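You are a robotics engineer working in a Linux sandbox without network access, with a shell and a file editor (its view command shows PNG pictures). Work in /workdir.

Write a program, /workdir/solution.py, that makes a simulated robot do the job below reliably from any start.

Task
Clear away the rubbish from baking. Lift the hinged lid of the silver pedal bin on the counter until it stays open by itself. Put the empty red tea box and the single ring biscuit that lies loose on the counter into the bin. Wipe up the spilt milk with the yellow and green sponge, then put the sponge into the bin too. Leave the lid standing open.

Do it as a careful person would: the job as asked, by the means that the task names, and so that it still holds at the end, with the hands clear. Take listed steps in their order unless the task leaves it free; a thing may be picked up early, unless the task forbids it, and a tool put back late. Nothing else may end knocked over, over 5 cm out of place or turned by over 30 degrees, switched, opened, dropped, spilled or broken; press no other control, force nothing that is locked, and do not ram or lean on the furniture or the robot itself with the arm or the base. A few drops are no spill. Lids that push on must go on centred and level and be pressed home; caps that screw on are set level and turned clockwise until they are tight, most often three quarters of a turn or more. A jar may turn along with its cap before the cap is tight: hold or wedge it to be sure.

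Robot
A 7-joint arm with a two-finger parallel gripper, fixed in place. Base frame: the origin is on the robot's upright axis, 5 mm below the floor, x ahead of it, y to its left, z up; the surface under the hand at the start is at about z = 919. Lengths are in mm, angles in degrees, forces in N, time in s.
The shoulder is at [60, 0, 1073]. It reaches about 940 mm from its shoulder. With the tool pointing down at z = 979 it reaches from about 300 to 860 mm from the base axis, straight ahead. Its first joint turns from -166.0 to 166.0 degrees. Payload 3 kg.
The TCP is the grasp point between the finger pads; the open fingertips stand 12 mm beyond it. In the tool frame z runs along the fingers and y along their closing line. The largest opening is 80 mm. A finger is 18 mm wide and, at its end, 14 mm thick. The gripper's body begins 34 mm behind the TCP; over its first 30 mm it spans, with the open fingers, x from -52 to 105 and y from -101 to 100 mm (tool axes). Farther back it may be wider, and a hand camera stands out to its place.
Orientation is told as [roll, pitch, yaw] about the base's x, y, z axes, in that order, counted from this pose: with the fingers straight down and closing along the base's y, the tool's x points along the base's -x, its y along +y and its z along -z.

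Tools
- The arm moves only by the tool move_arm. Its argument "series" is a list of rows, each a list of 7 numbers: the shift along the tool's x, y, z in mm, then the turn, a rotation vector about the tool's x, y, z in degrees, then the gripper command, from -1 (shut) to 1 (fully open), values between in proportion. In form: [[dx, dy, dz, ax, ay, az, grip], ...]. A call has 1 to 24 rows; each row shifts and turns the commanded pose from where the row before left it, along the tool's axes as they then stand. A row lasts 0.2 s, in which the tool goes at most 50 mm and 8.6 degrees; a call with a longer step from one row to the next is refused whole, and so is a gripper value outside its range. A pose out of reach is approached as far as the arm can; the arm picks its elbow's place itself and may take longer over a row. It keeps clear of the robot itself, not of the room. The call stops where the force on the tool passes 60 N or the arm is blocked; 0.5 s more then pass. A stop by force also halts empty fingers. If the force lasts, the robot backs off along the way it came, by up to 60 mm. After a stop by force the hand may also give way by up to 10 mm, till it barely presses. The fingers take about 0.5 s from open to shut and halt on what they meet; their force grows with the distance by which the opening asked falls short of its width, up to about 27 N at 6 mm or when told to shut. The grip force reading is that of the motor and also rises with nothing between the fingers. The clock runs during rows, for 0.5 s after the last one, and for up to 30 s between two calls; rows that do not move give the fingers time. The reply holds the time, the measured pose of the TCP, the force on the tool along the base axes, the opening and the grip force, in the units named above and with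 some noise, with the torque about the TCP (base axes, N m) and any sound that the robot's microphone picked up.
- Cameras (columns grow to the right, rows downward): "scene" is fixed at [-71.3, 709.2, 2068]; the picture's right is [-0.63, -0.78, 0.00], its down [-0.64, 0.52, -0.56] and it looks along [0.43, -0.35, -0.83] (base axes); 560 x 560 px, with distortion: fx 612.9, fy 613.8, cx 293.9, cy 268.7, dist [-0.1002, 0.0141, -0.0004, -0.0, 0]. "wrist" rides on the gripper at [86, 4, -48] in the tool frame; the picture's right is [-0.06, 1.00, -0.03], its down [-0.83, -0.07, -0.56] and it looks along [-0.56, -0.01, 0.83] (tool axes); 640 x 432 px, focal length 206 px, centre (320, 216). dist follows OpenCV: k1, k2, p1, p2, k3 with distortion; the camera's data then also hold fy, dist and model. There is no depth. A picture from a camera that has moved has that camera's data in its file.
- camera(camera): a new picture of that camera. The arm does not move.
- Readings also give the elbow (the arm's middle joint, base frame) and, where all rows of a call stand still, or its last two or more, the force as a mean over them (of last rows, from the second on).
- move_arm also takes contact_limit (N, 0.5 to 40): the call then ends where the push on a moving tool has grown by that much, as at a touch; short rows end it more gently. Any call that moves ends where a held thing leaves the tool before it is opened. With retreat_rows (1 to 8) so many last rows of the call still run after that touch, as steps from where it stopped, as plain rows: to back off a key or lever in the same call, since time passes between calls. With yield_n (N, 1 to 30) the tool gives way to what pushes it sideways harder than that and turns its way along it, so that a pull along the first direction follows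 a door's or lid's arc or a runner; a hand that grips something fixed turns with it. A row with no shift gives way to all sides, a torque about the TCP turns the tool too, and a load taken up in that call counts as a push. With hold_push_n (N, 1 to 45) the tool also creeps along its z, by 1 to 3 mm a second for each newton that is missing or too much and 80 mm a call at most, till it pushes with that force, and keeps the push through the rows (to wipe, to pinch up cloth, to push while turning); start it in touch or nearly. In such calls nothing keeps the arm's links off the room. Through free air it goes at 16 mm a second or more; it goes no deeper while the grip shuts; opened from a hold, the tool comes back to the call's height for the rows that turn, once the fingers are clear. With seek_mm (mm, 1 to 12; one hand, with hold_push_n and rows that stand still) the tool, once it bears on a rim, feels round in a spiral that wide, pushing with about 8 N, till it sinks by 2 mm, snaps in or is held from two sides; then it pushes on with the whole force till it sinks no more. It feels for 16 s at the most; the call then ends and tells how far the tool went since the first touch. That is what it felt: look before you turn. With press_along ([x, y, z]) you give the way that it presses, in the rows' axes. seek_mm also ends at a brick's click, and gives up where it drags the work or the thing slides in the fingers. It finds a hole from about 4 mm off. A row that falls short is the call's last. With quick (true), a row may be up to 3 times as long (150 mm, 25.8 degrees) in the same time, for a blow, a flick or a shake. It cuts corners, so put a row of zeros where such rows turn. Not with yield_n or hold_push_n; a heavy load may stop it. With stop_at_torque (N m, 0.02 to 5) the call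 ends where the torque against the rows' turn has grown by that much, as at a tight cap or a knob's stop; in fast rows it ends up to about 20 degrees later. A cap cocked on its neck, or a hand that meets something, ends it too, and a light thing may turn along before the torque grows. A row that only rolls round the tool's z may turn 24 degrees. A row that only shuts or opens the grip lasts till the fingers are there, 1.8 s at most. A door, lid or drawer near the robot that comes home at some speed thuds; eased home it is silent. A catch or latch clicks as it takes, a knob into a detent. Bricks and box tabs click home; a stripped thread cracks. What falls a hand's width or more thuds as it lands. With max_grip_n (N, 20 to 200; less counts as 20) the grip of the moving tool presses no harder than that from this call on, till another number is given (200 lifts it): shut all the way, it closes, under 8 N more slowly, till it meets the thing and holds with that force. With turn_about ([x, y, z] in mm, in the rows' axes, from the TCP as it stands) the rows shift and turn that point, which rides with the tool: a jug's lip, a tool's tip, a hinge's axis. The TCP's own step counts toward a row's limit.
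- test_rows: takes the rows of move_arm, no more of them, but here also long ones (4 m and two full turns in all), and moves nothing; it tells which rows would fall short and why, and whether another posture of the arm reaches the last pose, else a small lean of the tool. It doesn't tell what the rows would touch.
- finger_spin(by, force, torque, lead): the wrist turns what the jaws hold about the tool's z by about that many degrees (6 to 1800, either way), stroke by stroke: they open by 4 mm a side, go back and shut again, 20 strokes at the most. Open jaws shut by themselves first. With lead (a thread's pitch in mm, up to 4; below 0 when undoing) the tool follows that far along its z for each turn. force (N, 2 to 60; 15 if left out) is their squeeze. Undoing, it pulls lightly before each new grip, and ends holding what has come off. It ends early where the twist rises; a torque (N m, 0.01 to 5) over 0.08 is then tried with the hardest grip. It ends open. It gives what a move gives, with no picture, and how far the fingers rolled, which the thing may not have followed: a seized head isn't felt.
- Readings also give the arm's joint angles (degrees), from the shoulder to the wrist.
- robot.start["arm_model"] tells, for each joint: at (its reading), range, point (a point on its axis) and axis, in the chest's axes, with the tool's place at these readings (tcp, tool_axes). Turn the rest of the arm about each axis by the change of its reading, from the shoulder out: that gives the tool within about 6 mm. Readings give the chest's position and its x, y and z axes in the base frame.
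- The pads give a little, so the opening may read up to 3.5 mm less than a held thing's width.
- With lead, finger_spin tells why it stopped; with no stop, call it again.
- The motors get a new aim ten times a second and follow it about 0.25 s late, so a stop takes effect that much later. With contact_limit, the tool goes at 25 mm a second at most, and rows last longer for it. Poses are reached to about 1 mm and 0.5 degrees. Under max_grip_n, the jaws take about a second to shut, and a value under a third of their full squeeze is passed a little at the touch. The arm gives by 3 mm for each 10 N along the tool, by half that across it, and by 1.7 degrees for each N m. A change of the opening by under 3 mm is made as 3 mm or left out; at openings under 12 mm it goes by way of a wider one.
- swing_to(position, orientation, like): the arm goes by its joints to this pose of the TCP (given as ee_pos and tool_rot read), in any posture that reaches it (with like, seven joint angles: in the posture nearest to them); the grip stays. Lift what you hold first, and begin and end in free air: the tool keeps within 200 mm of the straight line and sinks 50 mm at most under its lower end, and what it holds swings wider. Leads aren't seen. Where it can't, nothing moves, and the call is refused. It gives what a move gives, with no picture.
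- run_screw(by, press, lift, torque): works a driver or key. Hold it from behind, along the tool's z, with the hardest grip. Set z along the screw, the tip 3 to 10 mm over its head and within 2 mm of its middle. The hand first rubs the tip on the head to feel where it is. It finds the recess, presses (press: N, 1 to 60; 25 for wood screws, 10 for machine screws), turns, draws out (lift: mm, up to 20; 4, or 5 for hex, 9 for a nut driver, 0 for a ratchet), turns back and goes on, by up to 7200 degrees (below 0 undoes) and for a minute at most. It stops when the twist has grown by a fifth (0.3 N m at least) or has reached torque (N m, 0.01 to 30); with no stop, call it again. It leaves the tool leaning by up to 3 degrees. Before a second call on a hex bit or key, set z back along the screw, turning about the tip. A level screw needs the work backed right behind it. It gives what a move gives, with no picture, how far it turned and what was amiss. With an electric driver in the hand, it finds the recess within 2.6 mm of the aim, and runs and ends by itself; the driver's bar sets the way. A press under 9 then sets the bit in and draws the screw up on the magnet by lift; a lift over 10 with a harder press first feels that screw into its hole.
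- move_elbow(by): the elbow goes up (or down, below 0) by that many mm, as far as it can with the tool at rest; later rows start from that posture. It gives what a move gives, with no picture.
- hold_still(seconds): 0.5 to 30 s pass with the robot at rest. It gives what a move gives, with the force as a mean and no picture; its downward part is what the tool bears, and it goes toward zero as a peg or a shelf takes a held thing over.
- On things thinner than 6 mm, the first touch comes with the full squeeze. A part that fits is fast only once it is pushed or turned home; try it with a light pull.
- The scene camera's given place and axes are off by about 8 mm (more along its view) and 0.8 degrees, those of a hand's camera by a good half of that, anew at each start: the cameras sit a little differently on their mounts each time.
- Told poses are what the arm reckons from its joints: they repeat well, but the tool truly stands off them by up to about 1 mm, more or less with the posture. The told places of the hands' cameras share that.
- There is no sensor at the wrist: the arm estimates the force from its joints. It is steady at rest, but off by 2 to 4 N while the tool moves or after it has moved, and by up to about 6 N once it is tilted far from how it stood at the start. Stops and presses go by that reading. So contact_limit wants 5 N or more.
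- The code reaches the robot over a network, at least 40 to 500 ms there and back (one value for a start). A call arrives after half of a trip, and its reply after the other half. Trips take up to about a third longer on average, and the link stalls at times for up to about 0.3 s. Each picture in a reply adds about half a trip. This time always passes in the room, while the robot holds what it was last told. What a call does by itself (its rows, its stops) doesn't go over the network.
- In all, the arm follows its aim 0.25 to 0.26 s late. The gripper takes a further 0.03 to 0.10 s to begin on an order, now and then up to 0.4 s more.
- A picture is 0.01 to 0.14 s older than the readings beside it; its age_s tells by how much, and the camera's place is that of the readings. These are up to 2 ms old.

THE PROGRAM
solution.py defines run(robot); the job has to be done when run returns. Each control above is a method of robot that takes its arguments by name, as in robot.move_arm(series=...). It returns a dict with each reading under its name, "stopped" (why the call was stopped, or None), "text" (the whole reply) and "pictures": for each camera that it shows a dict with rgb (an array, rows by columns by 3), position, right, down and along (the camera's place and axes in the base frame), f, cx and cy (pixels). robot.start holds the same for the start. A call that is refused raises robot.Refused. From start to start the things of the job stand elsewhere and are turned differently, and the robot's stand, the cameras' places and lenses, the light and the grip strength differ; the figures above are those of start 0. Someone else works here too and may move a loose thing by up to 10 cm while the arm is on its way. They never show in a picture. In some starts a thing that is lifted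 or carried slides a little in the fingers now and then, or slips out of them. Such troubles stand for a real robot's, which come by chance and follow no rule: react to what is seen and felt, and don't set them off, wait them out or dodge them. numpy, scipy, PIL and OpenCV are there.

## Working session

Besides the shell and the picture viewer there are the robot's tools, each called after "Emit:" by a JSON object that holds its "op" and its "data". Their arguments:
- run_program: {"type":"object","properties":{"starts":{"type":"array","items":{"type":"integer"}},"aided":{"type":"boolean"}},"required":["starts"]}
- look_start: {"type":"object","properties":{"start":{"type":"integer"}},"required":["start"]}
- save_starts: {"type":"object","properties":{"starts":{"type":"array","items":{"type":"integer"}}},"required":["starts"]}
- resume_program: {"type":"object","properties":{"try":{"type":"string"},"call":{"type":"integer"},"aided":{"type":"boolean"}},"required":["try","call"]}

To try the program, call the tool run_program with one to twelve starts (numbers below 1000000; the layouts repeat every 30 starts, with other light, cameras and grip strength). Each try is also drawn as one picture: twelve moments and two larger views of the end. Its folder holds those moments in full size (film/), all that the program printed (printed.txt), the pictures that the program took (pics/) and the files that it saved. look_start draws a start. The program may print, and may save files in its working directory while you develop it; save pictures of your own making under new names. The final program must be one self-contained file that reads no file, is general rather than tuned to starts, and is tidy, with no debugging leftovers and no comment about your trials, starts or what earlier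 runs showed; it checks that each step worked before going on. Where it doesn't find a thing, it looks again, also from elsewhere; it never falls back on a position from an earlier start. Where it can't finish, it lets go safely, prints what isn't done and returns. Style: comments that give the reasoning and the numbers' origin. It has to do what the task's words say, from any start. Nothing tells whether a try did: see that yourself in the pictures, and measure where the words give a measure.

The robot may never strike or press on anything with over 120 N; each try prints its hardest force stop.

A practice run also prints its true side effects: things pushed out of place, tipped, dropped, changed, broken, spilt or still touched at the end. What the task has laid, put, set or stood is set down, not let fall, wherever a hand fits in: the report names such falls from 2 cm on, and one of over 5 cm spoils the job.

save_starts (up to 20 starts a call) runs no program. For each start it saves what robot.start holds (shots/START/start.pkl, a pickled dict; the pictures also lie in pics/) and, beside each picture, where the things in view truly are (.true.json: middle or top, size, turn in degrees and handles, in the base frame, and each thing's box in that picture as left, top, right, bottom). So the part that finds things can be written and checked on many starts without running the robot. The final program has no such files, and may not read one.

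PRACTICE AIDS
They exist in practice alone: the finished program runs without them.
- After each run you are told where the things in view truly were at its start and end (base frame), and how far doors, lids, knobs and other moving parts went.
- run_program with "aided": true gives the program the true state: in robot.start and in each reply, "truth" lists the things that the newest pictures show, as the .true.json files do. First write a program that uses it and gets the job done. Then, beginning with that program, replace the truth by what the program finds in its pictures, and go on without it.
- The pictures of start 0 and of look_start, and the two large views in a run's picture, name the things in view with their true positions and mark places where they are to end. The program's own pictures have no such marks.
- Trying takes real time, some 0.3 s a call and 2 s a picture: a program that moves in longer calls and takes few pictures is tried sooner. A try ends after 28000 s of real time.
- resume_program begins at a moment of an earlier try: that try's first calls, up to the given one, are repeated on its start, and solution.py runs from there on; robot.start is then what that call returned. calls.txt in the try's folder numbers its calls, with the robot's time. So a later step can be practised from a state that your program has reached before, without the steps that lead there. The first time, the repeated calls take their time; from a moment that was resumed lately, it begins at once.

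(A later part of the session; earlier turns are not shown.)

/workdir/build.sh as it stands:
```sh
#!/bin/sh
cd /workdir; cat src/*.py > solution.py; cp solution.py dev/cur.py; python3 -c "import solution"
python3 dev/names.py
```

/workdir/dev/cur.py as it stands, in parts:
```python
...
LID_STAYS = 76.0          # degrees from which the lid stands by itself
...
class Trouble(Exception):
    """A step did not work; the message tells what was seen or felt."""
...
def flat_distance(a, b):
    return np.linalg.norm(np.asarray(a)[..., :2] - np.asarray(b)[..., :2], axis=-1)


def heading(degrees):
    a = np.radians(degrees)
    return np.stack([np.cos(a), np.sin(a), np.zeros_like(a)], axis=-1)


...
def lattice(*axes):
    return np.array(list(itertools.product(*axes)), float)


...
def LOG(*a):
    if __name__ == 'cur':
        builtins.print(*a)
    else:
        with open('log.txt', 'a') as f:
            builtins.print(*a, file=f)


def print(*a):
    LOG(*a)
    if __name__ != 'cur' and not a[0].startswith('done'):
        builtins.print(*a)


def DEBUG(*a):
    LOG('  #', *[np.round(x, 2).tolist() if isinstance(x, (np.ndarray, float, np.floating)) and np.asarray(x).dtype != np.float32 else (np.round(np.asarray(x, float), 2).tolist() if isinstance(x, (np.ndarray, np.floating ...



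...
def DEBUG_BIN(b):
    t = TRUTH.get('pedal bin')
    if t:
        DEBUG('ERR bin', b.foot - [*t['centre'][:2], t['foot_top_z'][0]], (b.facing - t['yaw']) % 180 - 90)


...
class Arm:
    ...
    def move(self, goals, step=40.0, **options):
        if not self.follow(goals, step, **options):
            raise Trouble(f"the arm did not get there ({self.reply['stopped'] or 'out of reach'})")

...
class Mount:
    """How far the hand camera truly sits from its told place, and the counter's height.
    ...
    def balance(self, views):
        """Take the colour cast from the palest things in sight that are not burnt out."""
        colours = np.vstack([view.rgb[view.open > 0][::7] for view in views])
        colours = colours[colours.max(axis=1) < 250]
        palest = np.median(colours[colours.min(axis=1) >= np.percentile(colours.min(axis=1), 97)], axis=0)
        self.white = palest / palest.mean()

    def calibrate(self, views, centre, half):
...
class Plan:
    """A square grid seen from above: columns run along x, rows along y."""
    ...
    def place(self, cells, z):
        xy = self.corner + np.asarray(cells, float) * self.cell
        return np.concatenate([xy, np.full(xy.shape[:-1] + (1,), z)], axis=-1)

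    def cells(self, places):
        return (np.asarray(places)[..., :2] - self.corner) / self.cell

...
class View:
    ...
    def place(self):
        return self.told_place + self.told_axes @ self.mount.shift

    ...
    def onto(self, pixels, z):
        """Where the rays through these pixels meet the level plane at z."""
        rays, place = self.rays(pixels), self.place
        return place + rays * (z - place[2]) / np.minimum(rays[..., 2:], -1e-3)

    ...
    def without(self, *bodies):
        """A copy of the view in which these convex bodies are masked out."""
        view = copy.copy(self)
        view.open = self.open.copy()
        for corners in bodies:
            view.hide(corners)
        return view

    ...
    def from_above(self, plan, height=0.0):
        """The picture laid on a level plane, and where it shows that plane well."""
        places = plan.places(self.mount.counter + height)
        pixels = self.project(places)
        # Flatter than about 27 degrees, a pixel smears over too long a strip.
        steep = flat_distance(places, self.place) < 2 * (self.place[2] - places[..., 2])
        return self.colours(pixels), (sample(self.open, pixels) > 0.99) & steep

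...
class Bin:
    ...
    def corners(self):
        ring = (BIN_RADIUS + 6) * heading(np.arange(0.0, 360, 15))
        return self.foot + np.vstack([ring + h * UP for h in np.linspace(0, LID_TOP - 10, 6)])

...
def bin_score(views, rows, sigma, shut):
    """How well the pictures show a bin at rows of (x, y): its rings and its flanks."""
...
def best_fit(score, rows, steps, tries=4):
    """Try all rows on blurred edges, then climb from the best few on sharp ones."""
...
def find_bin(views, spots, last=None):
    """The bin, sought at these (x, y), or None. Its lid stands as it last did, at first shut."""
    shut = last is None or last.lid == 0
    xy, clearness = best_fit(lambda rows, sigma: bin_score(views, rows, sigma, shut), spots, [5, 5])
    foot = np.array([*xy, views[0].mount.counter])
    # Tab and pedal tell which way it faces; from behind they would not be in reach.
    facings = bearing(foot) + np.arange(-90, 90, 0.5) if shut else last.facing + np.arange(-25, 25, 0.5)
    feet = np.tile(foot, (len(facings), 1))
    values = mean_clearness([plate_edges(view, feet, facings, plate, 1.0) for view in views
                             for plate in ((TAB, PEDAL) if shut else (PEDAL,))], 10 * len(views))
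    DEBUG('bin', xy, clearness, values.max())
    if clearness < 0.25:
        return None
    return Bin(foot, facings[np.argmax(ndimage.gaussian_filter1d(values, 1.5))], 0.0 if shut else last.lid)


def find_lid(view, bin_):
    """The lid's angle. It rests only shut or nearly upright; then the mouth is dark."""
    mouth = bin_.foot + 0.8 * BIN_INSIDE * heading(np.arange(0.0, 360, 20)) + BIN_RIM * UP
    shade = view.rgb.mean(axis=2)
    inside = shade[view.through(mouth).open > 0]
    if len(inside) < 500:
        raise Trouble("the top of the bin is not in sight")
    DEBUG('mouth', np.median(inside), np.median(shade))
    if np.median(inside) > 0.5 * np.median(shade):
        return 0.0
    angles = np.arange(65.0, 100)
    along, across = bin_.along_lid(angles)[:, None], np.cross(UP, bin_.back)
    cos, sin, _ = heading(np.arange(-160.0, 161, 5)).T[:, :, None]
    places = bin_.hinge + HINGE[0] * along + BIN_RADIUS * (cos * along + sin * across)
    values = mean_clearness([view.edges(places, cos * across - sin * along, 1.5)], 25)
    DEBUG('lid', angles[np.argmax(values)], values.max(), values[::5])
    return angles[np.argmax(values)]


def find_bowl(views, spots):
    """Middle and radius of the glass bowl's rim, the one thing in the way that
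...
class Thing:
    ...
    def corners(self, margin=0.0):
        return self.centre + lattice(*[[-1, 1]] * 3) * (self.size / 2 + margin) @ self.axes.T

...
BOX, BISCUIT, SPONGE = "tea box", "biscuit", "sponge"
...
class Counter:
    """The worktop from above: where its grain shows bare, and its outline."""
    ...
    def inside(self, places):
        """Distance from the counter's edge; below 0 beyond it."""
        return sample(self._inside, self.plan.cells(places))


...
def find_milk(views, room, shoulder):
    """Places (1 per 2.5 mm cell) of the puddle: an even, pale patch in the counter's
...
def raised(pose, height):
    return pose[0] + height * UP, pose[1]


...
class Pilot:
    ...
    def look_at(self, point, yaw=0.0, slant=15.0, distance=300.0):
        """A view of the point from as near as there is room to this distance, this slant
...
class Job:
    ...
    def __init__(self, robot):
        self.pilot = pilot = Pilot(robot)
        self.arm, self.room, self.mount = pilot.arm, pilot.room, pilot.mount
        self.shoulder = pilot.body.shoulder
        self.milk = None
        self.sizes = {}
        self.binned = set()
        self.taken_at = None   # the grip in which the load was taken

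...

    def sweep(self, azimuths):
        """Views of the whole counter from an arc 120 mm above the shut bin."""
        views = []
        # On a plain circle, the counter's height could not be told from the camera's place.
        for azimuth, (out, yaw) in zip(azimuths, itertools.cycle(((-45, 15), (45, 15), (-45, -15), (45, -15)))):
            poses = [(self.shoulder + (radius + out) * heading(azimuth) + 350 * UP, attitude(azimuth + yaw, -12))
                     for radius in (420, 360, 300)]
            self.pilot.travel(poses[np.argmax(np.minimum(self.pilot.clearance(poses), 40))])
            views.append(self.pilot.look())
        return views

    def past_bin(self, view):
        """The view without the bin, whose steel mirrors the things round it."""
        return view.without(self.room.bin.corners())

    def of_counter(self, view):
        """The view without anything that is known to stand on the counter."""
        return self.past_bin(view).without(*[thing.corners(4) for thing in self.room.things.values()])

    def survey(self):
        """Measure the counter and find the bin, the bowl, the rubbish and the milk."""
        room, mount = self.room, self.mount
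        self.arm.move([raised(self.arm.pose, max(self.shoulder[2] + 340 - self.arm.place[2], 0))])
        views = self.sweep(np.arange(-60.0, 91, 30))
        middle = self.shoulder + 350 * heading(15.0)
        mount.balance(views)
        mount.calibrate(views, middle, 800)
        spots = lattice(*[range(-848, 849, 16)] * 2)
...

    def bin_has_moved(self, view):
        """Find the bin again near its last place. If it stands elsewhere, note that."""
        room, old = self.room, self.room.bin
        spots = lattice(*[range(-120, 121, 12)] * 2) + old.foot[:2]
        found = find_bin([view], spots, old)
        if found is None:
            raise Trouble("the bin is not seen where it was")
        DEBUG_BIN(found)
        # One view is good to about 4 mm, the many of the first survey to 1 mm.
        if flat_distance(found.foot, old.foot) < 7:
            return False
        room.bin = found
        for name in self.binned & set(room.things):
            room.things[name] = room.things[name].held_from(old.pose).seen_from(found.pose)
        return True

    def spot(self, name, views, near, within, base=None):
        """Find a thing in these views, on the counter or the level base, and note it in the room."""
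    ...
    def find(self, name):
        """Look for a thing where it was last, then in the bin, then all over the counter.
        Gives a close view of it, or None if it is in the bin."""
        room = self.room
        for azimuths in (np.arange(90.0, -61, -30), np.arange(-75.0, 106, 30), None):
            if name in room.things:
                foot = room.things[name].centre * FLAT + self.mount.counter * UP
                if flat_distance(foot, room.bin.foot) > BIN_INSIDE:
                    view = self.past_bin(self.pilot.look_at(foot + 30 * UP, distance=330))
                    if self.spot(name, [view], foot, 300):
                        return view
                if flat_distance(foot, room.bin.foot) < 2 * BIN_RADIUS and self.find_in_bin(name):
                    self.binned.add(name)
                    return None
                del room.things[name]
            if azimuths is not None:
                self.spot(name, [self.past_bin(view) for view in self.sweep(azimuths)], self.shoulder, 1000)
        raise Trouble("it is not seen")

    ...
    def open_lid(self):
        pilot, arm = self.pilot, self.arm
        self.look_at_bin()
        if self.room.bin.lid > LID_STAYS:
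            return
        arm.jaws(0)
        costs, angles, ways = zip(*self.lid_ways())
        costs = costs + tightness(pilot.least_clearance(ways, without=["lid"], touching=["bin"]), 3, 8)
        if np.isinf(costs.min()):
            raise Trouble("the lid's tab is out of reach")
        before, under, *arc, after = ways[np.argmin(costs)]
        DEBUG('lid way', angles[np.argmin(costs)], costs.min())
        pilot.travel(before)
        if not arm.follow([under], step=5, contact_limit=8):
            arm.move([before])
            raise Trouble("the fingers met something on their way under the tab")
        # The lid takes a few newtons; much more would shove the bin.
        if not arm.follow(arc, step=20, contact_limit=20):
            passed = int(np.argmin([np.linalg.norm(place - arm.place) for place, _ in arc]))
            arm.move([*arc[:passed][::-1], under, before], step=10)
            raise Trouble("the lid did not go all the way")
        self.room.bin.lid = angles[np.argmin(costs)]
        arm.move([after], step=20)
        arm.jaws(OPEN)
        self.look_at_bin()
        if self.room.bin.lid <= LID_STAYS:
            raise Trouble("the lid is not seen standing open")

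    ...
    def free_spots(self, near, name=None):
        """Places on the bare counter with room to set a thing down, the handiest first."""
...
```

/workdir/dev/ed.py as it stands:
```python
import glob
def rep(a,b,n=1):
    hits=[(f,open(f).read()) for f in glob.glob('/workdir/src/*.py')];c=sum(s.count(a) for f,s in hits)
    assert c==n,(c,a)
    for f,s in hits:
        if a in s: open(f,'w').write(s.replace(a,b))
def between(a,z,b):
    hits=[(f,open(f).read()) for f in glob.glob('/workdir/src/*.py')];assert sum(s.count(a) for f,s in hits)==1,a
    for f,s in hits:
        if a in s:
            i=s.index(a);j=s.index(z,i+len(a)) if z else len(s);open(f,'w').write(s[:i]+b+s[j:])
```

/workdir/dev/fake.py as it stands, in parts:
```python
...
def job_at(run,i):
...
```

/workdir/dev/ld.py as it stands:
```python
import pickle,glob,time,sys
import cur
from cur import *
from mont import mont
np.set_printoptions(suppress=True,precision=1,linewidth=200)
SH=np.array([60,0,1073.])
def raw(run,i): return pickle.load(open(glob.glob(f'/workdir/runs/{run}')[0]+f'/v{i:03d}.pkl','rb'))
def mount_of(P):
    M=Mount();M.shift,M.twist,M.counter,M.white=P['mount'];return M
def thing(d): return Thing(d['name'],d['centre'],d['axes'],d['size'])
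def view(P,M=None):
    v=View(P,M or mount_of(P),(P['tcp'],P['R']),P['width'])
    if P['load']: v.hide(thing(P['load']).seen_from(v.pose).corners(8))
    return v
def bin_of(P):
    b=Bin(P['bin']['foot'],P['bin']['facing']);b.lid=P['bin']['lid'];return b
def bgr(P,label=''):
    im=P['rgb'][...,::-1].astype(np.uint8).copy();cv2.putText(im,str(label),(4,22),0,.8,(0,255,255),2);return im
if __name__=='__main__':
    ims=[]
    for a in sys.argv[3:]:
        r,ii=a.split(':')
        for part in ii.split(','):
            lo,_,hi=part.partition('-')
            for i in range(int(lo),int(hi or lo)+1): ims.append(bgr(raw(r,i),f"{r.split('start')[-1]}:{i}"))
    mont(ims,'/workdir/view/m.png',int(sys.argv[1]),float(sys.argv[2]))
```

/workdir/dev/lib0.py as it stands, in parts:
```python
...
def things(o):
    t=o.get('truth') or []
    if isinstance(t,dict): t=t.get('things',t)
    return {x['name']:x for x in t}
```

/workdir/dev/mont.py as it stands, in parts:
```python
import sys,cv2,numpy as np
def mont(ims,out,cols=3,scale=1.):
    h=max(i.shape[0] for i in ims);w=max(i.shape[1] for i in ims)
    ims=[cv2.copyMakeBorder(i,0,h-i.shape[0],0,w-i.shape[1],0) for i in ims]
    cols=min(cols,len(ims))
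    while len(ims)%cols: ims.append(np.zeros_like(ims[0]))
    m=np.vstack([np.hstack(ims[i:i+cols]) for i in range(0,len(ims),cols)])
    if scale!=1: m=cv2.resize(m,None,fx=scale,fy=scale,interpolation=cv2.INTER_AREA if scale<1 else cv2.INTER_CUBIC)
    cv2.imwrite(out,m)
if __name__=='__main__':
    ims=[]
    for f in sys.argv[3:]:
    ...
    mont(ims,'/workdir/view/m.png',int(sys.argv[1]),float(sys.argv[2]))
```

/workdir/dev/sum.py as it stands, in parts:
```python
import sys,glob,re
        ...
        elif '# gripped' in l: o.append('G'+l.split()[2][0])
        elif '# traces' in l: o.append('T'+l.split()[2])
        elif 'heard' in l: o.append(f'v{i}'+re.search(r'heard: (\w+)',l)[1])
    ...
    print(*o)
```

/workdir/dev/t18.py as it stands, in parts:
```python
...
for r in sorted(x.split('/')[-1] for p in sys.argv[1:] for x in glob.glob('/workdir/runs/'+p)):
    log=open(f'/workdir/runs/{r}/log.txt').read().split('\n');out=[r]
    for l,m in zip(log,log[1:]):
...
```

Emit:
{"op": "run_program", "data": {"starts": [1,5,7,8,9,10], "aided": true}}

```text
start 1: the program crashed; ended at 132 s after 40 calls; force stops 0; side effects: sponge was laid on the spill, not wiped over it; picture: runs/025_start1/film.png
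truly, at the start (base frame, mm): pedal bin lid middle [617.0, 13.0, 1276.0], turned to -0.0 degrees (shut 0.0, open 94.0); ring biscuit middle [334.0, -279.0, 920.0], turned 102.0 degrees; pedal bin middle [618.0, 13.0, 1085.0], turned -83.0 degrees; tea box middle [466.0, -435.0, 951.0], turned -171.0 degrees; sponge middle [561.0, -288.0, 929.0]; pedal middle [469.0, -5.0, 952.0], turned to -0.0 degrees (shut 0.0, open 6.0); glass mixing bowl middle [769.0, -329.0, 963.0], turned -141.0 degrees
truly, at the end (base frame, mm): pedal bin lid middle [757.0, 30.0, 1388.0], turned to 90.3 degrees (shut 0.0, open 94.0); ring biscuit middle [334.0, -279.0, 920.0], turned 102.0 degrees; pedal bin middle [618.0, 13.0, 1085.0], turned -83.0 degrees; tea box middle [466.0, -435.0, 951.0], turned -171.0 degrees; sponge middle [561.0, -288.0, 929.0]; glass mixing bowl middle [769.0, -329.0, 963.0], turned -141.0 degrees; small prep bowl middle [765.0, -332.0, 959.0], turned -141.0 degrees; deep prep bowl middle [765.0, -333.0, 954.0], turned -141.0 degrees
truly, parts that move: pedal bin lid turns from 0 (shut) to 94 (open) degrees: -0 at the start, -0 to 90.3 on the way, 90.3 at the end; pedal turns from 0 (shut) to 6 (open) degrees: -0 at the start, -0 to -0 on the way, -0 at the end; spice drawer slides from 0 (shut) to 380 (open) mm: 0 at the start, 0 to 0 on the way, 0 at the end
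Traceback (most recent call last):
  File "solution.py", line 1807, in run
    trouble = job.attempt(step)
  File "solution.py", line 1789, in attempt
    return step()
  File "solution.py", line 1801, in <lambda>
    ("put the tea box into the bin", lambda: job.throw_away(BOX)),
                                             ~~~~~~~~~~~~~~^^^^^
  File "solution.py", line 1725, in throw_away
    if name not in self.binned and self.take(name):
                                   ~~~~~~~~~^^^^^^
  File "solution.py", line 1614, in take
    view = self.find(name)
  File "solution.py", line 1430, in find
    if self.spot(name, [view], foot, 300):
       ~~~~~~~~~^^^^^^^^^^^^^^^^^^^^^^^^^
  File "solution.py", line 1414, in spot
    thing = find_block(views, name, near, within, base, room.things.get(name))
  File "solution.py", line 908, in find_block
    sizes = usual[[0, 2]]
            ~~~~~^^^^^^^^
TypeError: 'Thing' object is not subscriptable

start 5: the program crashed; ended at 120 s after 37 calls; force stops 0; side effects: sponge was laid on the spill, not wiped over it; picture: runs/025_start5/film.png
truly, at the start (base frame, mm): pedal bin lid middle [478.0, 478.0, 1279.0], turned to -0.0 degrees (shut 0.0, open 94.0); ring biscuit middle [642.0, 223.0, 922.0], turned 49.0 degrees; pedal bin middle [478.0, 479.0, 1088.0], turned -46.0 degrees; tea box middle [765.0, -115.0, 953.0], turned 39.0 degrees; sponge middle [644.0, 86.0, 932.0]
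truly, at the end (base frame, mm): pedal bin lid middle [579.0, 576.0, 1391.0], turned to 90.2 degrees (shut 0.0, open 94.0); ring biscuit middle [642.0, 223.0, 922.0], turned 49.0 degrees; pedal bin middle [478.0, 479.0, 1088.0], turned -46.0 degrees; tea box middle [765.0, -115.0, 953.0], turned 39.0 degrees; sponge middle [644.0, 86.0, 932.0]
truly, parts that move: pedal bin lid turns from 0 (shut) to 94 (open) degrees: -0 at the start, -0 to 90.2 on the way, 90.2 at the end; pedal turns from 0 (shut) to 6 (open) degrees: -0 at the start, -0 to -0 on the way, -0 at the end; kitchen scale tare button slides from 0 (shut) to 2 (open) mm: -0 at the start, -0 to -0 on the way, -0 at the end
Traceback (most recent call last):
  File "solution.py", line 1807, in run
    trouble = job.attempt(step)
  File "solution.py", line 1789, in attempt
    return step()
  File "solution.py", line 1801, in <lambda>
    ("put the tea box into the bin", lambda: job.throw_away(BOX)),
                                             ~~~~~~~~~~~~~~^^^^^
  File "solution.py", line 1725, in throw_away
    if name not in self.binned and self.take(name):
                                   ~~~~~~~~~^^^^^^
  File "solution.py", line 1614, in take
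    view = self.find(name)
  File "solution.py", line 1430, in find
    if self.spot(name, [view], foot, 300):
       ~~~~~~~~~^^^^^^^^^^^^^^^^^^^^^^^^^
  File "solution.py", line 1414, in spot
    thing = find_block(views, name, near, within, base, room.things.get(name))
  File "solution.py", line 908, in find_block
    sizes = usual[[0, 2]]
            ~~~~~^^^^^^^^
TypeError: 'Thing' object is not subscriptable

start 7: the program crashed; ended at 117 s after 37 calls; force stops 0; side effects: sponge was laid on the spill, not wiped over it; picture: runs/025_start7/film.png
truly, at the start (base frame, mm): pedal bin lid middle [610.0, 450.0, 1271.0], turned to -0.0 degrees (shut 0.0, open 94.0); ring biscuit middle [637.0, 281.0, 914.0], turned -99.0 degrees; pedal bin middle [611.0, 450.0, 1080.0], turned -76.0 degrees; tea box middle [503.0, -118.0, 947.0], turned -34.0 degrees; sponge middle [403.0, 2.0, 924.0]
truly, at the end (base frame, mm): pedal bin lid middle [747.0, 483.0, 1382.0], turned to 90.3 degrees (shut 0.0, open 94.0); ring biscuit middle [637.0, 281.0, 914.0], turned -99.0 degrees; pedal bin middle [611.0, 450.0, 1080.0], turned -76.0 degrees; tea box middle [503.0, -118.0, 947.0], turned -34.0 degrees; sponge middle [403.0, 2.0, 924.0]
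truly, parts that move: pedal bin lid turns from 0 (shut) to 94 (open) degrees: -0 at the start, -0 to 90.3 on the way, 90.3 at the end; pedal turns from 0 (shut) to 6 (open) degrees: -0 at the start, -0 to -0 on the way, -0 at the end; spice drawer slides from 0 (shut) to 380 (open) mm: 0 at the start, 0 to 0 on the way, 0 at the end
Traceback (most recent call last):
  File "solution.py", line 1807, in run
    trouble = job.attempt(step)
  File "solution.py", line 1789, in attempt
    return step()
  File "solution.py", line 1801, in <lambda>
    ("put the tea box into the bin", lambda: job.throw_away(BOX)),
                                             ~~~~~~~~~~~~~~^^^^^
  File "solution.py", line 1725, in throw_away
    if name not in self.binned and self.take(name):
                                   ~~~~~~~~~^^^^^^
  File "solution.py", line 1614, in take
    view = self.find(name)
  File "solution.py", line 1430, in find
    if self.spot(name, [view], foot, 300):
       ~~~~~~~~~^^^^^^^^^^^^^^^^^^^^^^^^^
  File "solution.py", line 1414, in spot
    thing = find_block(views, name, near, within, base, room.things.get(name))
  File "solution.py", line 908, in find_block
    sizes = usual[[0, 2]]
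            ~~~~~^^^^^^^^
TypeError: 'Thing' object is not subscriptable

start 8: the program crashed; ended at 118 s after 37 calls; force stops 0; side effects: sponge was laid on the spill, not wiped over it; picture: runs/025_start8/film.png
truly, at the start (base frame, mm): pedal bin lid middle [273.0, 652.0, 1282.0], turned to -0.0 degrees (shut 0.0, open 94.0); ring biscuit middle [426.0, 206.0, 926.0], turned -169.0 degrees; pedal bin middle [274.0, 653.0, 1092.0], turned -36.0 degrees; tea box middle [671.0, 135.0, 957.0], turned -126.0 degrees; sponge middle [194.0, 298.0, 935.0]
truly, at the end (base frame, mm): pedal bin lid middle [356.0, 765.0, 1394.0], turned to 89.8 degrees (shut 0.0, open 94.0); ring biscuit middle [426.0, 206.0, 926.0], turned -169.0 degrees; pedal bin middle [274.0, 653.0, 1092.0], turned -36.0 degrees; tea box middle [671.0, 135.0, 957.0], turned -126.0 degrees; sponge middle [194.0, 298.0, 935.0]
truly, parts that move: pedal bin lid turns from 0 (shut) to 94 (open) degrees: -0 at the start, -0 to 89.8 on the way, 89.8 at the end; pedal turns from 0 (shut) to 6 (open) degrees: -0 at the start, -0 to -0 on the way, -0 at the end; spice drawer slides from 0 (shut) to 380 (open) mm: 0 at the start, 0 to 0 on the way, 0 at the end
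Traceback (most recent call last):
  File "solution.py", line 1807, in run
    trouble = job.attempt(step)
  File "solution.py", line 1789, in attempt
    return step()
  File "solution.py", line 1801, in <lambda>
    ("put the tea box into the bin", lambda: job.throw_away(BOX)),
                                             ~~~~~~~~~~~~~~^^^^^
  File "solution.py", line 1725, in throw_away
    if name not in self.binned and self.take(name):
                                   ~~~~~~~~~^^^^^^
  File "solution.py", line 1614, in take
    view = self.find(name)
  File "solution.py", line 1430, in find
    if self.spot(name, [view], foot, 300):
       ~~~~~~~~~^^^^^^^^^^^^^^^^^^^^^^^^^
  File "solution.py", line 1414, in spot
    thing = find_block(views, name, near, within, base, room.things.get(name))
  File "solution.py", line 908, in find_block
    sizes = usual[[0, 2]]
            ~~~~~^^^^^^^^
TypeError: 'Thing' object is not subscriptable

start 9: the program crashed; ended at 119 s after 37 calls; force stops 0; side effects: sponge was laid on the spill, not wiped over it; picture: runs/025_start9/film.png
truly, at the start (base frame, mm): pedal bin lid middle [413.0, 518.0, 1276.0], turned to -0.0 degrees (shut 0.0, open 94.0); ring biscuit middle [607.0, 305.0, 919.0], turned -68.0 degrees; pedal bin middle [413.0, 519.0, 1085.0], turned -25.0 degrees; tea box middle [697.0, 88.0, 953.0], turned -41.0 degrees; sponge middle [418.0, 166.0, 929.0]
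truly, at the end (base frame, mm): pedal bin lid middle [473.0, 645.0, 1388.0], turned to 90.0 degrees (shut 0.0, open 94.0); ring biscuit middle [607.0, 305.0, 919.0], turned -68.0 degrees; pedal bin middle [413.0, 519.0, 1085.0], turned -25.0 degrees; tea box middle [697.0, 88.0, 953.0], turned -41.0 degrees; sponge middle [418.0, 166.0, 929.0]; glass mixing bowl middle [796.0, 440.0, 963.0], turned -8.0 degrees; small prep bowl middle [801.0, 439.0, 959.0], turned -8.0 degrees; deep prep bowl middle [802.0, 439.0, 954.0], turned -8.0 degrees
truly, parts that move: pedal bin lid turns from 0 (shut) to 94 (open) degrees: -0 at the start, -0 to 90 on the way, 90 at the end; pedal turns from 0 (shut) to 6 (open) degrees: -0 at the start, -0 to -0 on the way, -0 at the end; spice drawer slides from 0 (shut) to 380 (open) mm: 0 at the start, 0 to 0 on the way, 0 at the end
Traceback (most recent call last):
  File "solution.py", line 1807, in run
    trouble = job.attempt(step)
  File "solution.py", line 1789, in attempt
    return step()
  File "solution.py", line 1801, in <lambda>
    ("put the tea box into the bin", lambda: job.throw_away(BOX)),
                                             ~~~~~~~~~~~~~~^^^^^
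  File "solution.py", line 1725, in throw_away
    if name not in self.binned and self.take(name):
                                   ~~~~~~~~~^^^^^^
  File "solution.py", line 1614, in take
    view = self.find(name)
  File "solution.py", line 1430, in find
    if self.spot(name, [view], foot, 300):
       ~~~~~~~~~^^^^^^^^^^^^^^^^^^^^^^^^^
  File "solution.py", line 1414, in spot
    thing = find_block(views, name, near, within, base, room.things.get(name))
  File "solution.py", line 908, in find_block
    sizes = usual[[0, 2]]
            ~~~~~^^^^^^^^
TypeError: 'Thing' object is not subscriptable

start 10: the program crashed; ended at 235 s after 75 calls; force stops 0; side effects: sponge was laid on the spill, not wiped over it; picture: runs/025_start10/film.png
truly, at the start (base frame, mm): pedal bin lid middle [173.0, 674.0, 1273.0], turned to -0.0 degrees (shut 0.0, open 94.0); ring biscuit middle [380.0, 369.0, 917.0], turned -64.0 degrees; pedal bin middle [173.0, 675.0, 1083.0], turned 1.0 degrees; tea box middle [772.0, 450.0, 948.0], turned 65.0 degrees; sponge middle [608.0, 558.0, 926.0]
truly, at the end (base frame, mm): pedal bin lid middle [170.0, 814.0, 1385.0], turned to 90.2 degrees (shut 0.0, open 94.0); ring biscuit middle [380.0, 369.0, 917.0], turned -64.0 degrees; pedal bin middle [173.0, 675.0, 1083.0], turned 1.0 degrees; tea box middle [772.0, 450.0, 948.0], turned 65.0 degrees; sponge middle [608.0, 558.0, 926.0]
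truly, parts that move: pedal bin lid turns from 0 (shut) to 94 (open) degrees: -0 at the start, -0 to 90.2 on the way, 90.2 at the end; pedal turns from 0 (shut) to 6 (open) degrees: -0 at the start, -0 to -0 on the way, -0 at the end; kitchen scale tare button slides from 0 (shut) to 2 (open) mm: -0 at the start, -0 to -0 on the way, -0 at the end
  trouble: the lid is not seen standing open
  trouble: the lid is not seen standing open
  trouble: the lid is not seen standing open
Traceback (most recent call last):
  File "solution.py", line 1807, in run
    trouble = job.attempt(step)
  File "solution.py", line 1789, in attempt
    return step()
  File "solution.py", line 1801, in <lambda>
    ("put the tea box into the bin", lambda: job.throw_away(BOX)),
                                             ~~~~~~~~~~~~~~^^^^^
  File "solution.py", line 1725, in throw_away
    if name not in self.binned and self.take(name):
                                   ~~~~~~~~~^^^^^^
  File "solution.py", line 1614, in take
    view = self.find(name)
  File "solution.py", line 1430, in find
    if self.spot(name, [view], foot, 300):
       ~~~~~~~~~^^^^^^^^^^^^^^^^^^^^^^^^^
  File "solution.py", line 1414, in spot
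    thing = find_block(views, name, near, within, base, room.things.get(name))
  File "solution.py", line 908, in find_block
    sizes = usual[[0, 2]]
            ~~~~~^^^^^^^^
TypeError: 'Thing' object is not subscriptable
```

```bash
cd /workdir && python3 dev/sum.py '025*'
```

```text
025_start1
025_start5
025_start7
025_start8
025_start9
025_start10 <v12trouble: the lid is not seen standing open> <v14trouble: the lid is not seen standing open> <v16trouble: the lid is not seen standing open>
```

```bash
cd /workdir/dev && python3 - <<'E'
from ed import *
rep('base, room.things.get(name))','base, self.sizes.get(name), room.things.get(name))')
E
cat > ../src/95_debug.py <<'E'


def run(robot, inner=run):
    import traceback
    try:
        inner(robot)
    except Exception as e:
        LOG(traceback.format_exc())
        print('CRASH trouble ' + repr(e)[:100])
E
cd ..; ./build.sh; grep -A7 "view 1[1-4] \|view 18" runs/025_start10/log.txt | grep "view\|mouth\|lid" | cut -c1-120; grep -h "# mouth\|# lid [0-9]" runs/02[45]*/log.txt | sort -u | awk '{printf "%s %s %s; ",$2,$3,$4}'; cd dev; python3 ld.py 3 0.8 025_start10:11,12,18
```

```text
  # view 11 73.6 [29.9, -15.3, 37.0, 77.4, 13.1, 94.8, -8.6]
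  # mouth 173.0 138.0
  # lid way 90 4.4
  # view 12 111.2 [39.1, -14.1, 30.5, 77.8, 10.4, 94.2, -6.9]
  # mouth 29.33 136.33
  # lid 70.0 0.22 [0.12, 0.22, 0.13, 0.16, 0.19, 0.15, 0.15]
  trouble: the lid is not seen standing open
  # view 13 113.3 [39.2, -13.9, 30.6, 77.7, 10.3, 94.2, -6.9]
  # mouth 25.67 123.0
  # lid 70.0 0.22 [0.12, 0.22, 0.13, 0.16, 0.19, 0.16, 0.16]
  # lid way 90 4.4
  # view 14 151.1 [39.9, -14.0, 30.1, 77.8, 10.0, 94.3, -6.6]
  # mouth 30.0 138.0
  # lid 70.0 0.22 [0.1, 0.22, 0.14, 0.17, 0.19, 0.15, 0.14]
  trouble: the lid is not seen standing open
  # view 15 153.2 [39.9, -13.6, 30.3, 77.5, 9.7, 94.3, -6.4]
  # mouth 24.0 118.33
  # view 18 230.7 [39.2, -14.1, 30.5, 77.8, 10.4, 94.0, -6.6]
  # mouth 27.67 131.33
  # lid 84.0 0.21 [0.11, 0.2, 0.14, 0.17, 0.2, 0.16, 0.15]
done: open the lid
  # view 19 234.9 [19.8, 20.7, 15.2, 81.0, -6.4, 58.1, 2.8]
lid 69.0 0.21; lid 70.0 0.21; lid 70.0 0.21; lid 70.0 0.22; lid 70.0 0.22; lid 70.0 0.22; lid 84.0 0.21; lid 89.0 0.46; lid 89.0 0.46; lid 89.0 0.47; lid 89.0 0.49; lid 89.0 0.58; lid 90.0 0.47; lid 90.0 0.47; lid 90.0 0.49; lid 90.0 0.49; lid 90.0 0.49; lid 90.0 0.49; lid 90.0 0.54; lid 90.0 0.55; lid 90.0 0.55; lid 90.0 0.56; lid 91.0 0.37; lid 91.0 0.39; lid 91.0 0.44; lid 91.0 0.47; lid 91.0 0.47; lid 91.0 0.53; lid 91.0 0.56; lid 91.0 0.6; lid 92.0 0.44; lid 92.0 0.57; mouth 111.33 106.0; mouth 124.67 94.67; mouth 125.0 94.33; mouth 125.33 94.67; mouth 130.33 100.0; mouth 130.67 100.0; mouth 137.33 115.67; mouth 144.33 114.0; mouth 147.0 115.67; mouth 147.67 115.67; mouth 151.67 132.0; mouth 168.17 141.67; mouth 168.33 142.33; mouth 168.67 141.67; mouth 17.33 131.0; mouth 173.0 138.0; mouth 178.33 149.67; mouth 179.0 149.67; mouth 18.33 101.0; mouth 18.33 94.67; mouth 19.0 94.67; mouth 19.67 116.67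; mouth 20.33 99.67; mouth 20.67 106.33; mouth 20.67 112.67; mouth 22.0 101.67; mouth 23.0 107.0; mouth 23.33 106.67; mouth 24.0 118.33; mouth 25.67 123.0; mouth 25.67 142.67; mouth 27.0 129.33; mouth 27.17 137.67; mouth 27.67 131.33; mouth 27.67 137.67; mouth 29.0 138.67; mouth 29.33 128.0; mouth 29.33 135.67; mouth 29.33 136.33; mouth 30.0 138.0; 
```

View /workdir/view/m.png

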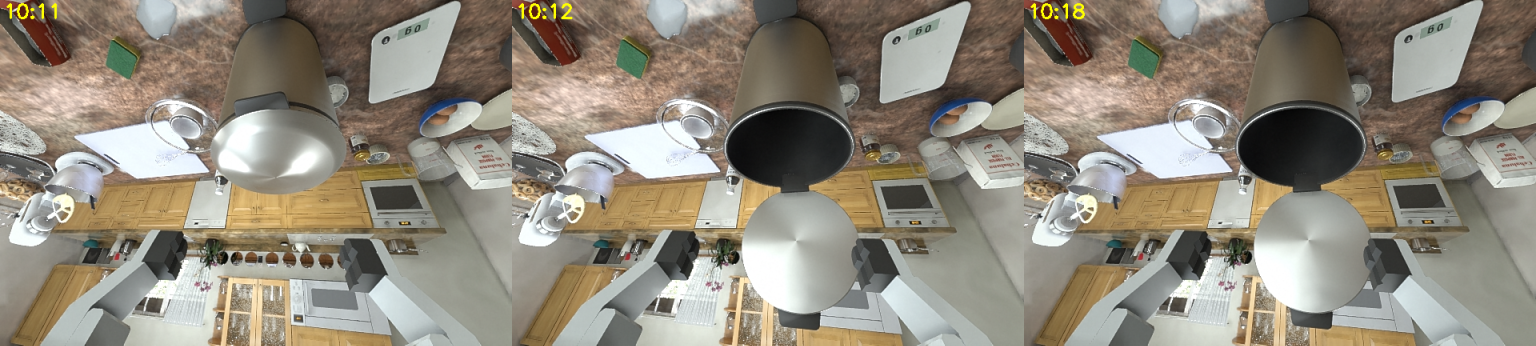

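```bash
cd /workdir/dev && python3 - <<'E'
from ld import *
for s in(1,5,7,8,9,10):
    r=f'025_start{s}';P=raw(r,11);b=bin_of(P);L=P['truth']['pedal bin lid'];t=P['truth']['pedal bin']
    print(s,b.foot-[*t['centre'][:2],t['foot_top_z'][0]],b.facing-(t['yaw']+90),P['mount'][:2])
E
grep "ERR bin\|# bin" ../runs/025_start10/log.txt | head -6
```

```text
1 [-1.1  0.7 -1. ] 0.27225639605878893 (array([-1.7, -2.1, -0.3]), array([ 0.2,  0.3, -0.5]))
5 [-0.2 -0.9  0.1] 0.5209786818008482 (array([-5. ,  1.9, -1. ]), array([ 0.1, -0. , -0.2]))
7 [-1.2 -0.2  0.3] -0.08833480734365651 (array([2.8, 0.1, 5.8]), array([-0.3, -0.2, -0.2]))
8 [ 0.  -2.  -0.2] -0.32578441908877664 (array([ 0.9, -1.9,  0. ]), array([ 0.3, -0.3, -0.4]))
9 [ 0.1 -0.8 -0.2] -0.5646214141553116 (array([ 3.4,  3.6, -1.8]), array([ 0. , -0.2, -0.1]))
10 [-1.6  0.1  8.8] 0.7567694151439497 (array([0.8, 0. , 8.1]), array([ 0. , -0.2, -0.2]))
  # bin [171.38, 675.12] 0.29 0.28
  # bin [173.25, 676.38] 0.22 0.27
  # bin [170.75, 677.0] 0.31 0.32
  # ERR bin [-2.25, 2.0, -0.02] 0.84
  # bin [170.5, 675.5] 0.56 0.29
  # ERR bin [-2.5, 0.5, -0.02] 1.26
```

```bash
cd /workdir/dev && cat > t19.py <<'E'
from ld import *
r=sys.argv[1];P=raw(r,11);b=bin_of(P);z0=P['truth']['pedal bin']['foot_top_z'][0];print(z0)
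M=Mount();V=[view(raw(r,i),M) for i in range(1,11)];mid=SH+350*heading(15.)
om=M._matches
def m(views,plan,reach):
    p=om(views,plan,reach);print('state',M.shift,M.twist,round(M.counter,1),'matches',sum(len(x[2]) for x in p),len(p));M.p=p;return p
M._matches=m
M.calibrate(V[:6],mid,800);print(M.shift,M.twist,M.counter)
M.calibrate([v.without(b.corners()) for v in V],mid,800);print(M.shift,M.twist,M.counter)
e=np.concatenate([np.linalg.norm(a.onto(x,M.counter)-c.onto(y,M.counter),axis=1) for a,c,x,y in M.p]);print(np.percentile(e,[25,50,75,90]))
pl=Plan(mid,800,2.5);im=np.nan_to_num(np.nanmedian([np.where(s[...,None],a,np.nan) for a,s in [v.from_above(pl) for v in V]],0))[...,::-1].clip(0,255).astype(np.uint8).copy()
for a,c,x,y in M.p:
    A=a.onto(x,M.counter);d=np.linalg.norm(A-c.onto(y,M.counter),axis=1)
    for p,k in zip(pl.cells(A),d): cv2.circle(im,tuple((p+np.random.randn(2)*3).astype(int)),1,(0,255,0) if k<1.2 else (0,0,255),-1)
cv2.imwrite('/workdir/view/m.png',im)
E
python3 -W ignore t19.py 025_start10
```

```text
910.0
state [0. 0. 0.] [0. 0. 0.] 919.0 matches 566 9
state [0.6 3.6 0.5] [ 0.  -0.2 -0.2] 919.1 matches 690 9
[0.7 3.4 0.8] [ 0.  -0.2 -0.2] 918.7923981813215
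state [0.7 3.4 0.8] [ 0.  -0.2 -0.2] 918.8 matches 1335 31
state [0.8 0.  8.1] [-0.  -0.2 -0.2] 910.0 matches 1805 31
[0.8 0.  8.1] [ 0.  -0.2 -0.2] 909.9789213994547
[0.3 0.5 0.8 1.7]
```

View /workdir/view/m.png

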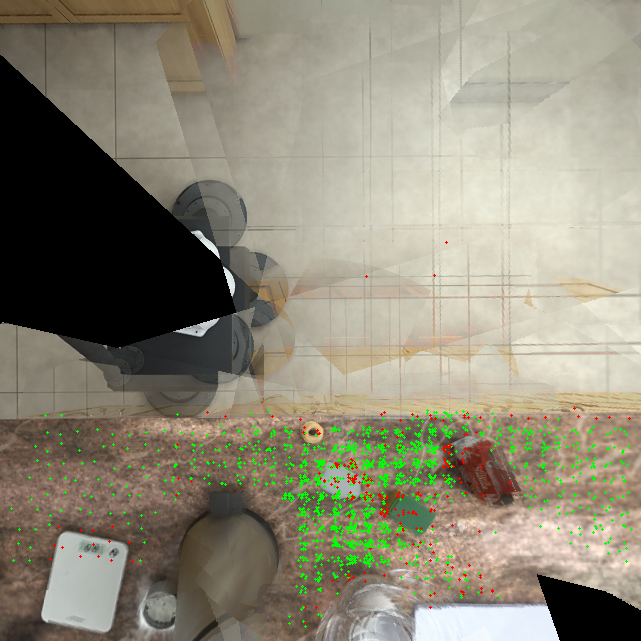

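```bash
cd /workdir/dev && cat > t20.py <<'E'
from ld import *
for r in sorted(x.split('/')[-1] for p in sys.argv[1:] for x in glob.glob('/workdir/runs/'+p)):
    P=raw(r,11);t=P['truth']['pedal bin'];M1=mount_of(raw(r,7));V=[view(raw(r,i),M1) for i in range(1,7)]
    spots=lattice(*[range(-848,849,16)]*2);spots=spots[np.abs(np.linalg.norm(spots,axis=1)-620)<220]+SH[:2];n=flat_distance(spots,t['centre'])<60
    f=lambda V,S:best_fit(lambda rows,s:bin_score(V,rows,s,True),S,[5,5])
    a=f(V,spots[n]);b=f(V,spots[flat_distance(spots,t['centre'])>150]);M=mount_of(P);W=[view(raw(r,i),M) for i in range(1,12)];c=f(W[:10],spots[n]);d=f(W[10:],spots[n])
    print(r,*[round(float(x[1]),2) for x in(a,b,c,d)],a[0]-t['centre'][:2],c[0]-t['centre'][:2],d[0]-t['centre'][:2],round(M1.counter-t['foot_top_z'][0],1),round(M.counter-t['foot_top_z'][0],1))
E
python3 t20.py '025*' '024_start[2346]'
```

```text
024_start2 0.4 0.13 0.4 0.38 [0.5 1.4] [ 1.1 -0.5] [ 0.  -1.6] 5.4 0.8
024_start3 0.39 0.17 0.39 0.37 [-2.6  0.5] [-2.2 -0.8] [-2.4 -0.6] 0.2 -0.1
024_start4 0.4 0.14 0.38 0.36 [-1.   0.2] [-0.6 -0.2] [ 0.6 -0.4] -17.7 -0.5
024_start6 0.4 0.14 0.38 0.34 [1.  0.6] [0.2 0. ] [ 0.4 -0.1] -0.6 0.5
025_start1 0.4 0.16 0.4 0.39 [-0.5  2.4] [-1.1  0.5] [-0.5  1.1] 2.1 -1.0
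025_start10 0.29 0.13 0.23 0.31 [-1.6  0.1] [ 0.2 -0.5] [-2.2  1.8] 8.8 -0.0
025_start5 0.47 0.18 0.43 0.43 [-0.8 -0.2] [-0.2 -1. ] [-0.8 -0.9] 2.9 0.1
025_start7 0.42 0.21 0.4 0.37 [-0.2  1. ] [-0.9  0. ] [-0.4 -0.8] -3.9 0.3
025_start8 0.33 0.19 0.29 0.38 [ 0. -2.] [-0.1 -2.1] [ 0.  -1.4] 9.4 -0.2
025_start9 0.4 0.12 0.34 0.35 [0.1 0.2] [ 0.1 -1.2] [-0.4 -0.4] -1.2 -0.2
```

```bash
cd /workdir/dev && python3 - <<'E'
from ed import *
rep('if clearness < 0.25:','if clearness < 0.2:')
rep('''    return angles[np.argmax(values)]
''','''    return angles[np.argmax(values)] if values.max() > 0.3 else max(bin_.lid, LID_STAYS)
''')
rep('if self.room.bin.lid > LID_STAYS:','if self.room.bin.lid >= LID_STAYS:')
rep('if self.room.bin.lid <= LID_STAYS:','if self.room.bin.lid < LID_STAYS:')
rep('''        self.taken_at = None ''','''        self.arcs = itertools.cycle([np.arange(-60.0, 91, 30), np.arange(105.0, -76, -30)])
        self.taken_at = None ''')
rep('''    def sweep(self, azimuths):
        """Views of the whole counter from an arc 120 mm above the shut bin."""''','''    def sweep(self):
        """Views of the whole counter from an arc 120 mm above the shut bin;
        each sweep looks from between the places of the one before."""''')
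rep('zip(azimuths, itertools.cycle','zip(next(self.arcs), itertools.cycle')
rep('for azimuths in (np.arange(90.0, -61, -30), np.arange(-75.0, 106, 30), None):','for sweeps_left in (2, 1, 0):')
rep('if azimuths is not None:','if sweeps_left:')
rep('self.sweep(azimuths)]','self.sweep()]')
between('''    def survey(self):''','''    def bin_has_moved''','''    def take_stock(self, views):
        """Measure the counter in these views and find the rubbish and the milk on it."""
        room = self.room
        clear = [self.past_bin(view) for view in views]
        room.things, self.sizes = {}, {}
        for name in (BOX, SPONGE):
            self.spot(name, clear, self.shoulder, 1000)
        room.counter = Counter(clear, self.middle, room.things.values())
        self.spot(BISCUIT, clear, self.shoulder, 1000)
        spots = lattice(*[range(-804, 805, 12)] * 2) + room.bin.foot[:2]
        room.bowl = find_bowl(clear, spots[(room.counter.inside(spots) > 0)
                                           & (flat_distance(spots, room.bin.foot) > 240)])
        self.milk = find_milk([self.of_counter(view) for view in views], room, self.shoulder)

    def survey(self):
        """Find the bin, the bowl, the rubbish and the milk, and how the camera truly sits."""
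        room, mount = self.room, self.mount
        if room.bin is None:
            self.arm.move([raised(self.arm.pose, max(self.shoulder[2] + 340 - self.arm.place[2], 0))])
        far = self.sweep()
        mount.balance(far)
        mount.calibrate(far, self.middle, 800)
        spots = lattice(*[range(-848, 849, 16)] * 2)
        room.bin = find_bin(far, spots[np.abs(np.linalg.norm(spots, axis=1) - 620) < 220] + self.shoulder[:2])
        self.take_stock(far)
        # From one height and lean, a camera that sits higher looks like a counter that
        # lies lower. Closer views at other slants settle it, and show the milk free of glare.
        target = self.milk.mean(axis=0) if self.milk is not None else self.free_spots(self.middle)[0]
        near = [self.pilot.look_at(target, yaw, slant) for yaw, slant in ((70, 25), (0, 40), (-70, 15), (0, -15))]
        mount.calibrate([self.past_bin(view) for view in far + near], self.middle, 800)
        room.bin = find_bin(far, room.bin.foot[None, :2])
        self.take_stock(far + near)
        DEBUG('mount', mount.shift, mount.twist, mount.counter)
        DEBUG_BIN(room.bin)
        missing = [name for name in (BOX, BISCUIT, SPONGE) if name not in room.things] + ["milk"] * (self.milk is None)
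        if missing:
            raise Trouble("not seen: " + ", ".join(missing))

''')
rep('''        self.milk = None
''','''        self.middle = self.shoulder + 350 * heading(15.0)   # of what the arm can reach
        self.milk = None
''')
rep('''    if clearness < 0.2:
        return None
''','''    if clearness < 0.2:
        raise Trouble("the bin is not seen")
''')
rep('''        if found is None:
            raise Trouble("the bin is not seen where it was")
''','')
rep('sought at these (x, y), or None. Its','sought at these (x, y). Its')
E
cd ..; ./build.sh; sed -i 's/if .# bowl. in l:/if l.startswith("  # bowl"):/' dev/fake.py
```

```text
(no output)
```

Emit:
{"op": "run_program", "data": {"starts": [10], "aided": true}}

```text
start 10: the program ran to its end; ended at 891 s after 403 calls; force stops 2, the hardest at 76 N; side effects: none; picture: runs/026_start10/film.png
truly, at the start (base frame, mm): pedal bin lid middle [173.0, 674.0, 1273.0], turned to -0.0 degrees (shut 0.0, open 94.0); ring biscuit middle [380.0, 369.0, 917.0], turned -64.0 degrees; pedal bin middle [173.0, 675.0, 1083.0], turned 1.0 degrees; tea box middle [772.0, 450.0, 948.0], turned 65.0 degrees; sponge middle [608.0, 558.0, 926.0]
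truly, at the end (base frame, mm): pedal bin lid middle [170.0, 815.0, 1385.0], turned to 90.3 degrees (shut 0.0, open 94.0); pedal bin middle [173.0, 675.0, 1083.0], turned 1.0 degrees; sponge middle [171.0, 683.0, 1102.0]
truly, parts that move: pedal bin lid turns from 0 (shut) to 94 (open) degrees: -0 at the start, -0 to 90.3 on the way, 90.3 at the end; pedal turns from 0 (shut) to 6 (open) degrees: -0 at the start, -0 to -0 on the way, -0 at the end; kitchen scale tare button slides from 0 (shut) to 2 (open) mm: -0 at the start, -0 to -0 on the way, -0 at the end; spice drawer slides from 0 (shut) to 380 (open) mm: 0 at the start, 0 to 0 on the way, 0 at the end
  trouble: some milk is still seen
  trouble: some milk is still seen
  trouble: some milk is still seen
  trouble: some milk is still seen
```

```bash
cd /workdir && python3 dev/sum.py '026*'; grep "bowl\|# time" runs/026*/log.txt
```

```text
026_start10 Gt Gt L[0,0,24] Gb L[-4,9,162] Gs Gs T1781.25 T875.0 T1875.0 T2893.75 <v49trouble: some milk is still seen> Gs T3212.5 T5256.25 T11631.25 T11268.75 <v64trouble: some milk is still seen> Gs T11637.5 <v70# SHORT [797.07, 299.82, 931.3] [798.3, 297.0, 900.2] [20.4, 61.8, 3.3, 46.6, -3.2, 71.6, -6.9] orce: 23.0> T8331.25 <v73# SHORT [762.84, 225.6, 931.3] [762.7, 225.6, 901.9] [18.4, 44.5, -0.8, 77.3, 0.3, 58.2, 2.6] 6> T4843.75 <v76# SHORT [759.55, 169.1, 931.3] [758.9, 168.9, 900.1] [15.5, 40.7, -2.5, 84.2, 2.2, 55.1, 12.4]> T293.75 <v79trouble: some milk is still seen> Gs <v82# SHORT [614.52, 81.46, 930.8] [614.3, 81.8, 912.6] [-1.5, 14.9, 10.0, 124.7, -3.8, 40.7, -78.9] asp_force: 15.9> T0.0 <v85# SHORT [581.45, 120.12, 930.8] [581.4, 119.8, 913.3] [7.9, 11.2, 5.0, 129.8, -1.2, 39.4, 28.5] 5> T0.0 <v88# SHORT [581.45, 120.12, 930.8] [581.0, 119.8, 912.0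] [10.6, 11.2, 2.3, 130.0, -0.7, 38.9, 28.1]> T0.0 <v91# SHORT [581.45, 120.12, 930.8] [581.0, 120.8, 911.8] [12.8, 11.2, 0.2, 130.1, 0.5, 38.7, 27.4] 5> T0.0 <v94trouble: some milk is still seen> Gs T0.0 L[-4,8,180]
  # bowl [509.25, 785.62, 126.5] 0.34
  # bowl [513.88, 784.62, 125.75] 0.37
  # time 50.6 31.01
  # time 111.8 31.54
  # time 193.8 39.86
  # time 238.6 41.26
  # time 859.2 72.21
  # time 886.5 74.17
  # time 890.4 74.36
```

```bash
cd /workdir/dev && grep -n "view 3[5-9]\|view 4[0-3]\|strokes\|traces\|# milk" ../runs/026_start10/log.txt | head -18 | cut -c1-110; cat > t21.py <<'E'
from fake import *
import io,contextlib
ims=[]
for r in sys.argv[1:]:
    with contextlib.redirect_stdout(io.StringIO()): J,P=job_at(r,12)
    pl=Plan(J.milk.mean(0),130,1.0);L=open(f'/workdir/runs/{r}/log.txt').read().split('\n');idx=[]
    for l in L:
        if l.startswith('  # view'): i=int(l.split()[2])
        if '# traces' in l and len(idx)<5: idx+=[i-2,i-1,i]
    for i in ([8]+idx+[idx[-1]]*3)[:6]:
        a,s=view(raw(r,i),J.mount).from_above(pl);im=(a*np.where(s,1,.3)[...,None])[...,::-1].clip(0,255).astype(np.uint8).copy();cv2.putText(im,f'{r[9:]}:{i}',(3,18),0,.6,(0,255,255),2);ims.append(im)
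mont(ims,'/workdir/view/m.png',6,1)
E
python3 t21.py 026_start10 024_start6 024_start4 024_start2
```

```text
15:  # milk [447.42, 494.99, 917.91] 7762.5 1.26 -0.26 0.13
28:  # milk [448.06, 495.71, 910.36] 7668.75 1.29 -0.26 0.13
117:  # view 35 282.2 [33.3, 11.4, 3.4, 87.0, -1.0, 72.9, 0.7]
120:  # view 36 286.2 [26.0, 32.5, 13.6, 82.8, -8.0, 65.7, -81.7]
126:  # view 37 299.4 [25.5, 33.8, 13.9, 85.2, -8.7, 62.0, -81.4] load off [0.6, -0.3, 0.3] None 25.5 15.5
127:  # strokes 6.94 24.93 8
131:  # view 38 324.3 [36.9, 13.0, 16.1, 96.8, -2.5, 69.2, -38.5] load off [1.1, -1.4, 0.8] None 25.5 16.2
132:  # view 39 327.8 [47.4, 45.2, 9.4, 44.6, -6.2, 106.7, 1.9] load off [0.8, -1.6, 0.7] None 25.5 15.1
133:  # view 40 331.9 [46.7, 6.6, 6.9, 106.1, -4.9, 61.5, 33.3] load off [0.5, -1.7, 1.5] None 25.5 15.3
134:  # traces 1781.25 -0.25 0.66
135:  # strokes -9.11 66.56 4
139:  # view 41 346.9 [33.6, 15.6, 13.5, 92.9, -2.4, 70.9, -38.5] load off [0.6, -0.8, 1.0] None 25.5 15.9
140:  # view 42 350.0 [37.5, 38.4, 3.8, 56.3, 6.5, 98.5, 34.9] load off [-0.1, -1.5, 0.9] None 25.5 15.8
141:  # view 43 353.4 [43.2, 8.6, 4.5, 103.5, -5.0, 62.0, 34.1] load off [-0.0, -1.9, 0.6] None 25.5 15.5
142:  # traces 875.0 -0.25 0.75
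143:  # strokes -7.17 52.29 4
150:  # traces 1875.0 -0.23 0.73
151:  # strokes -3.9 82.82 6
```

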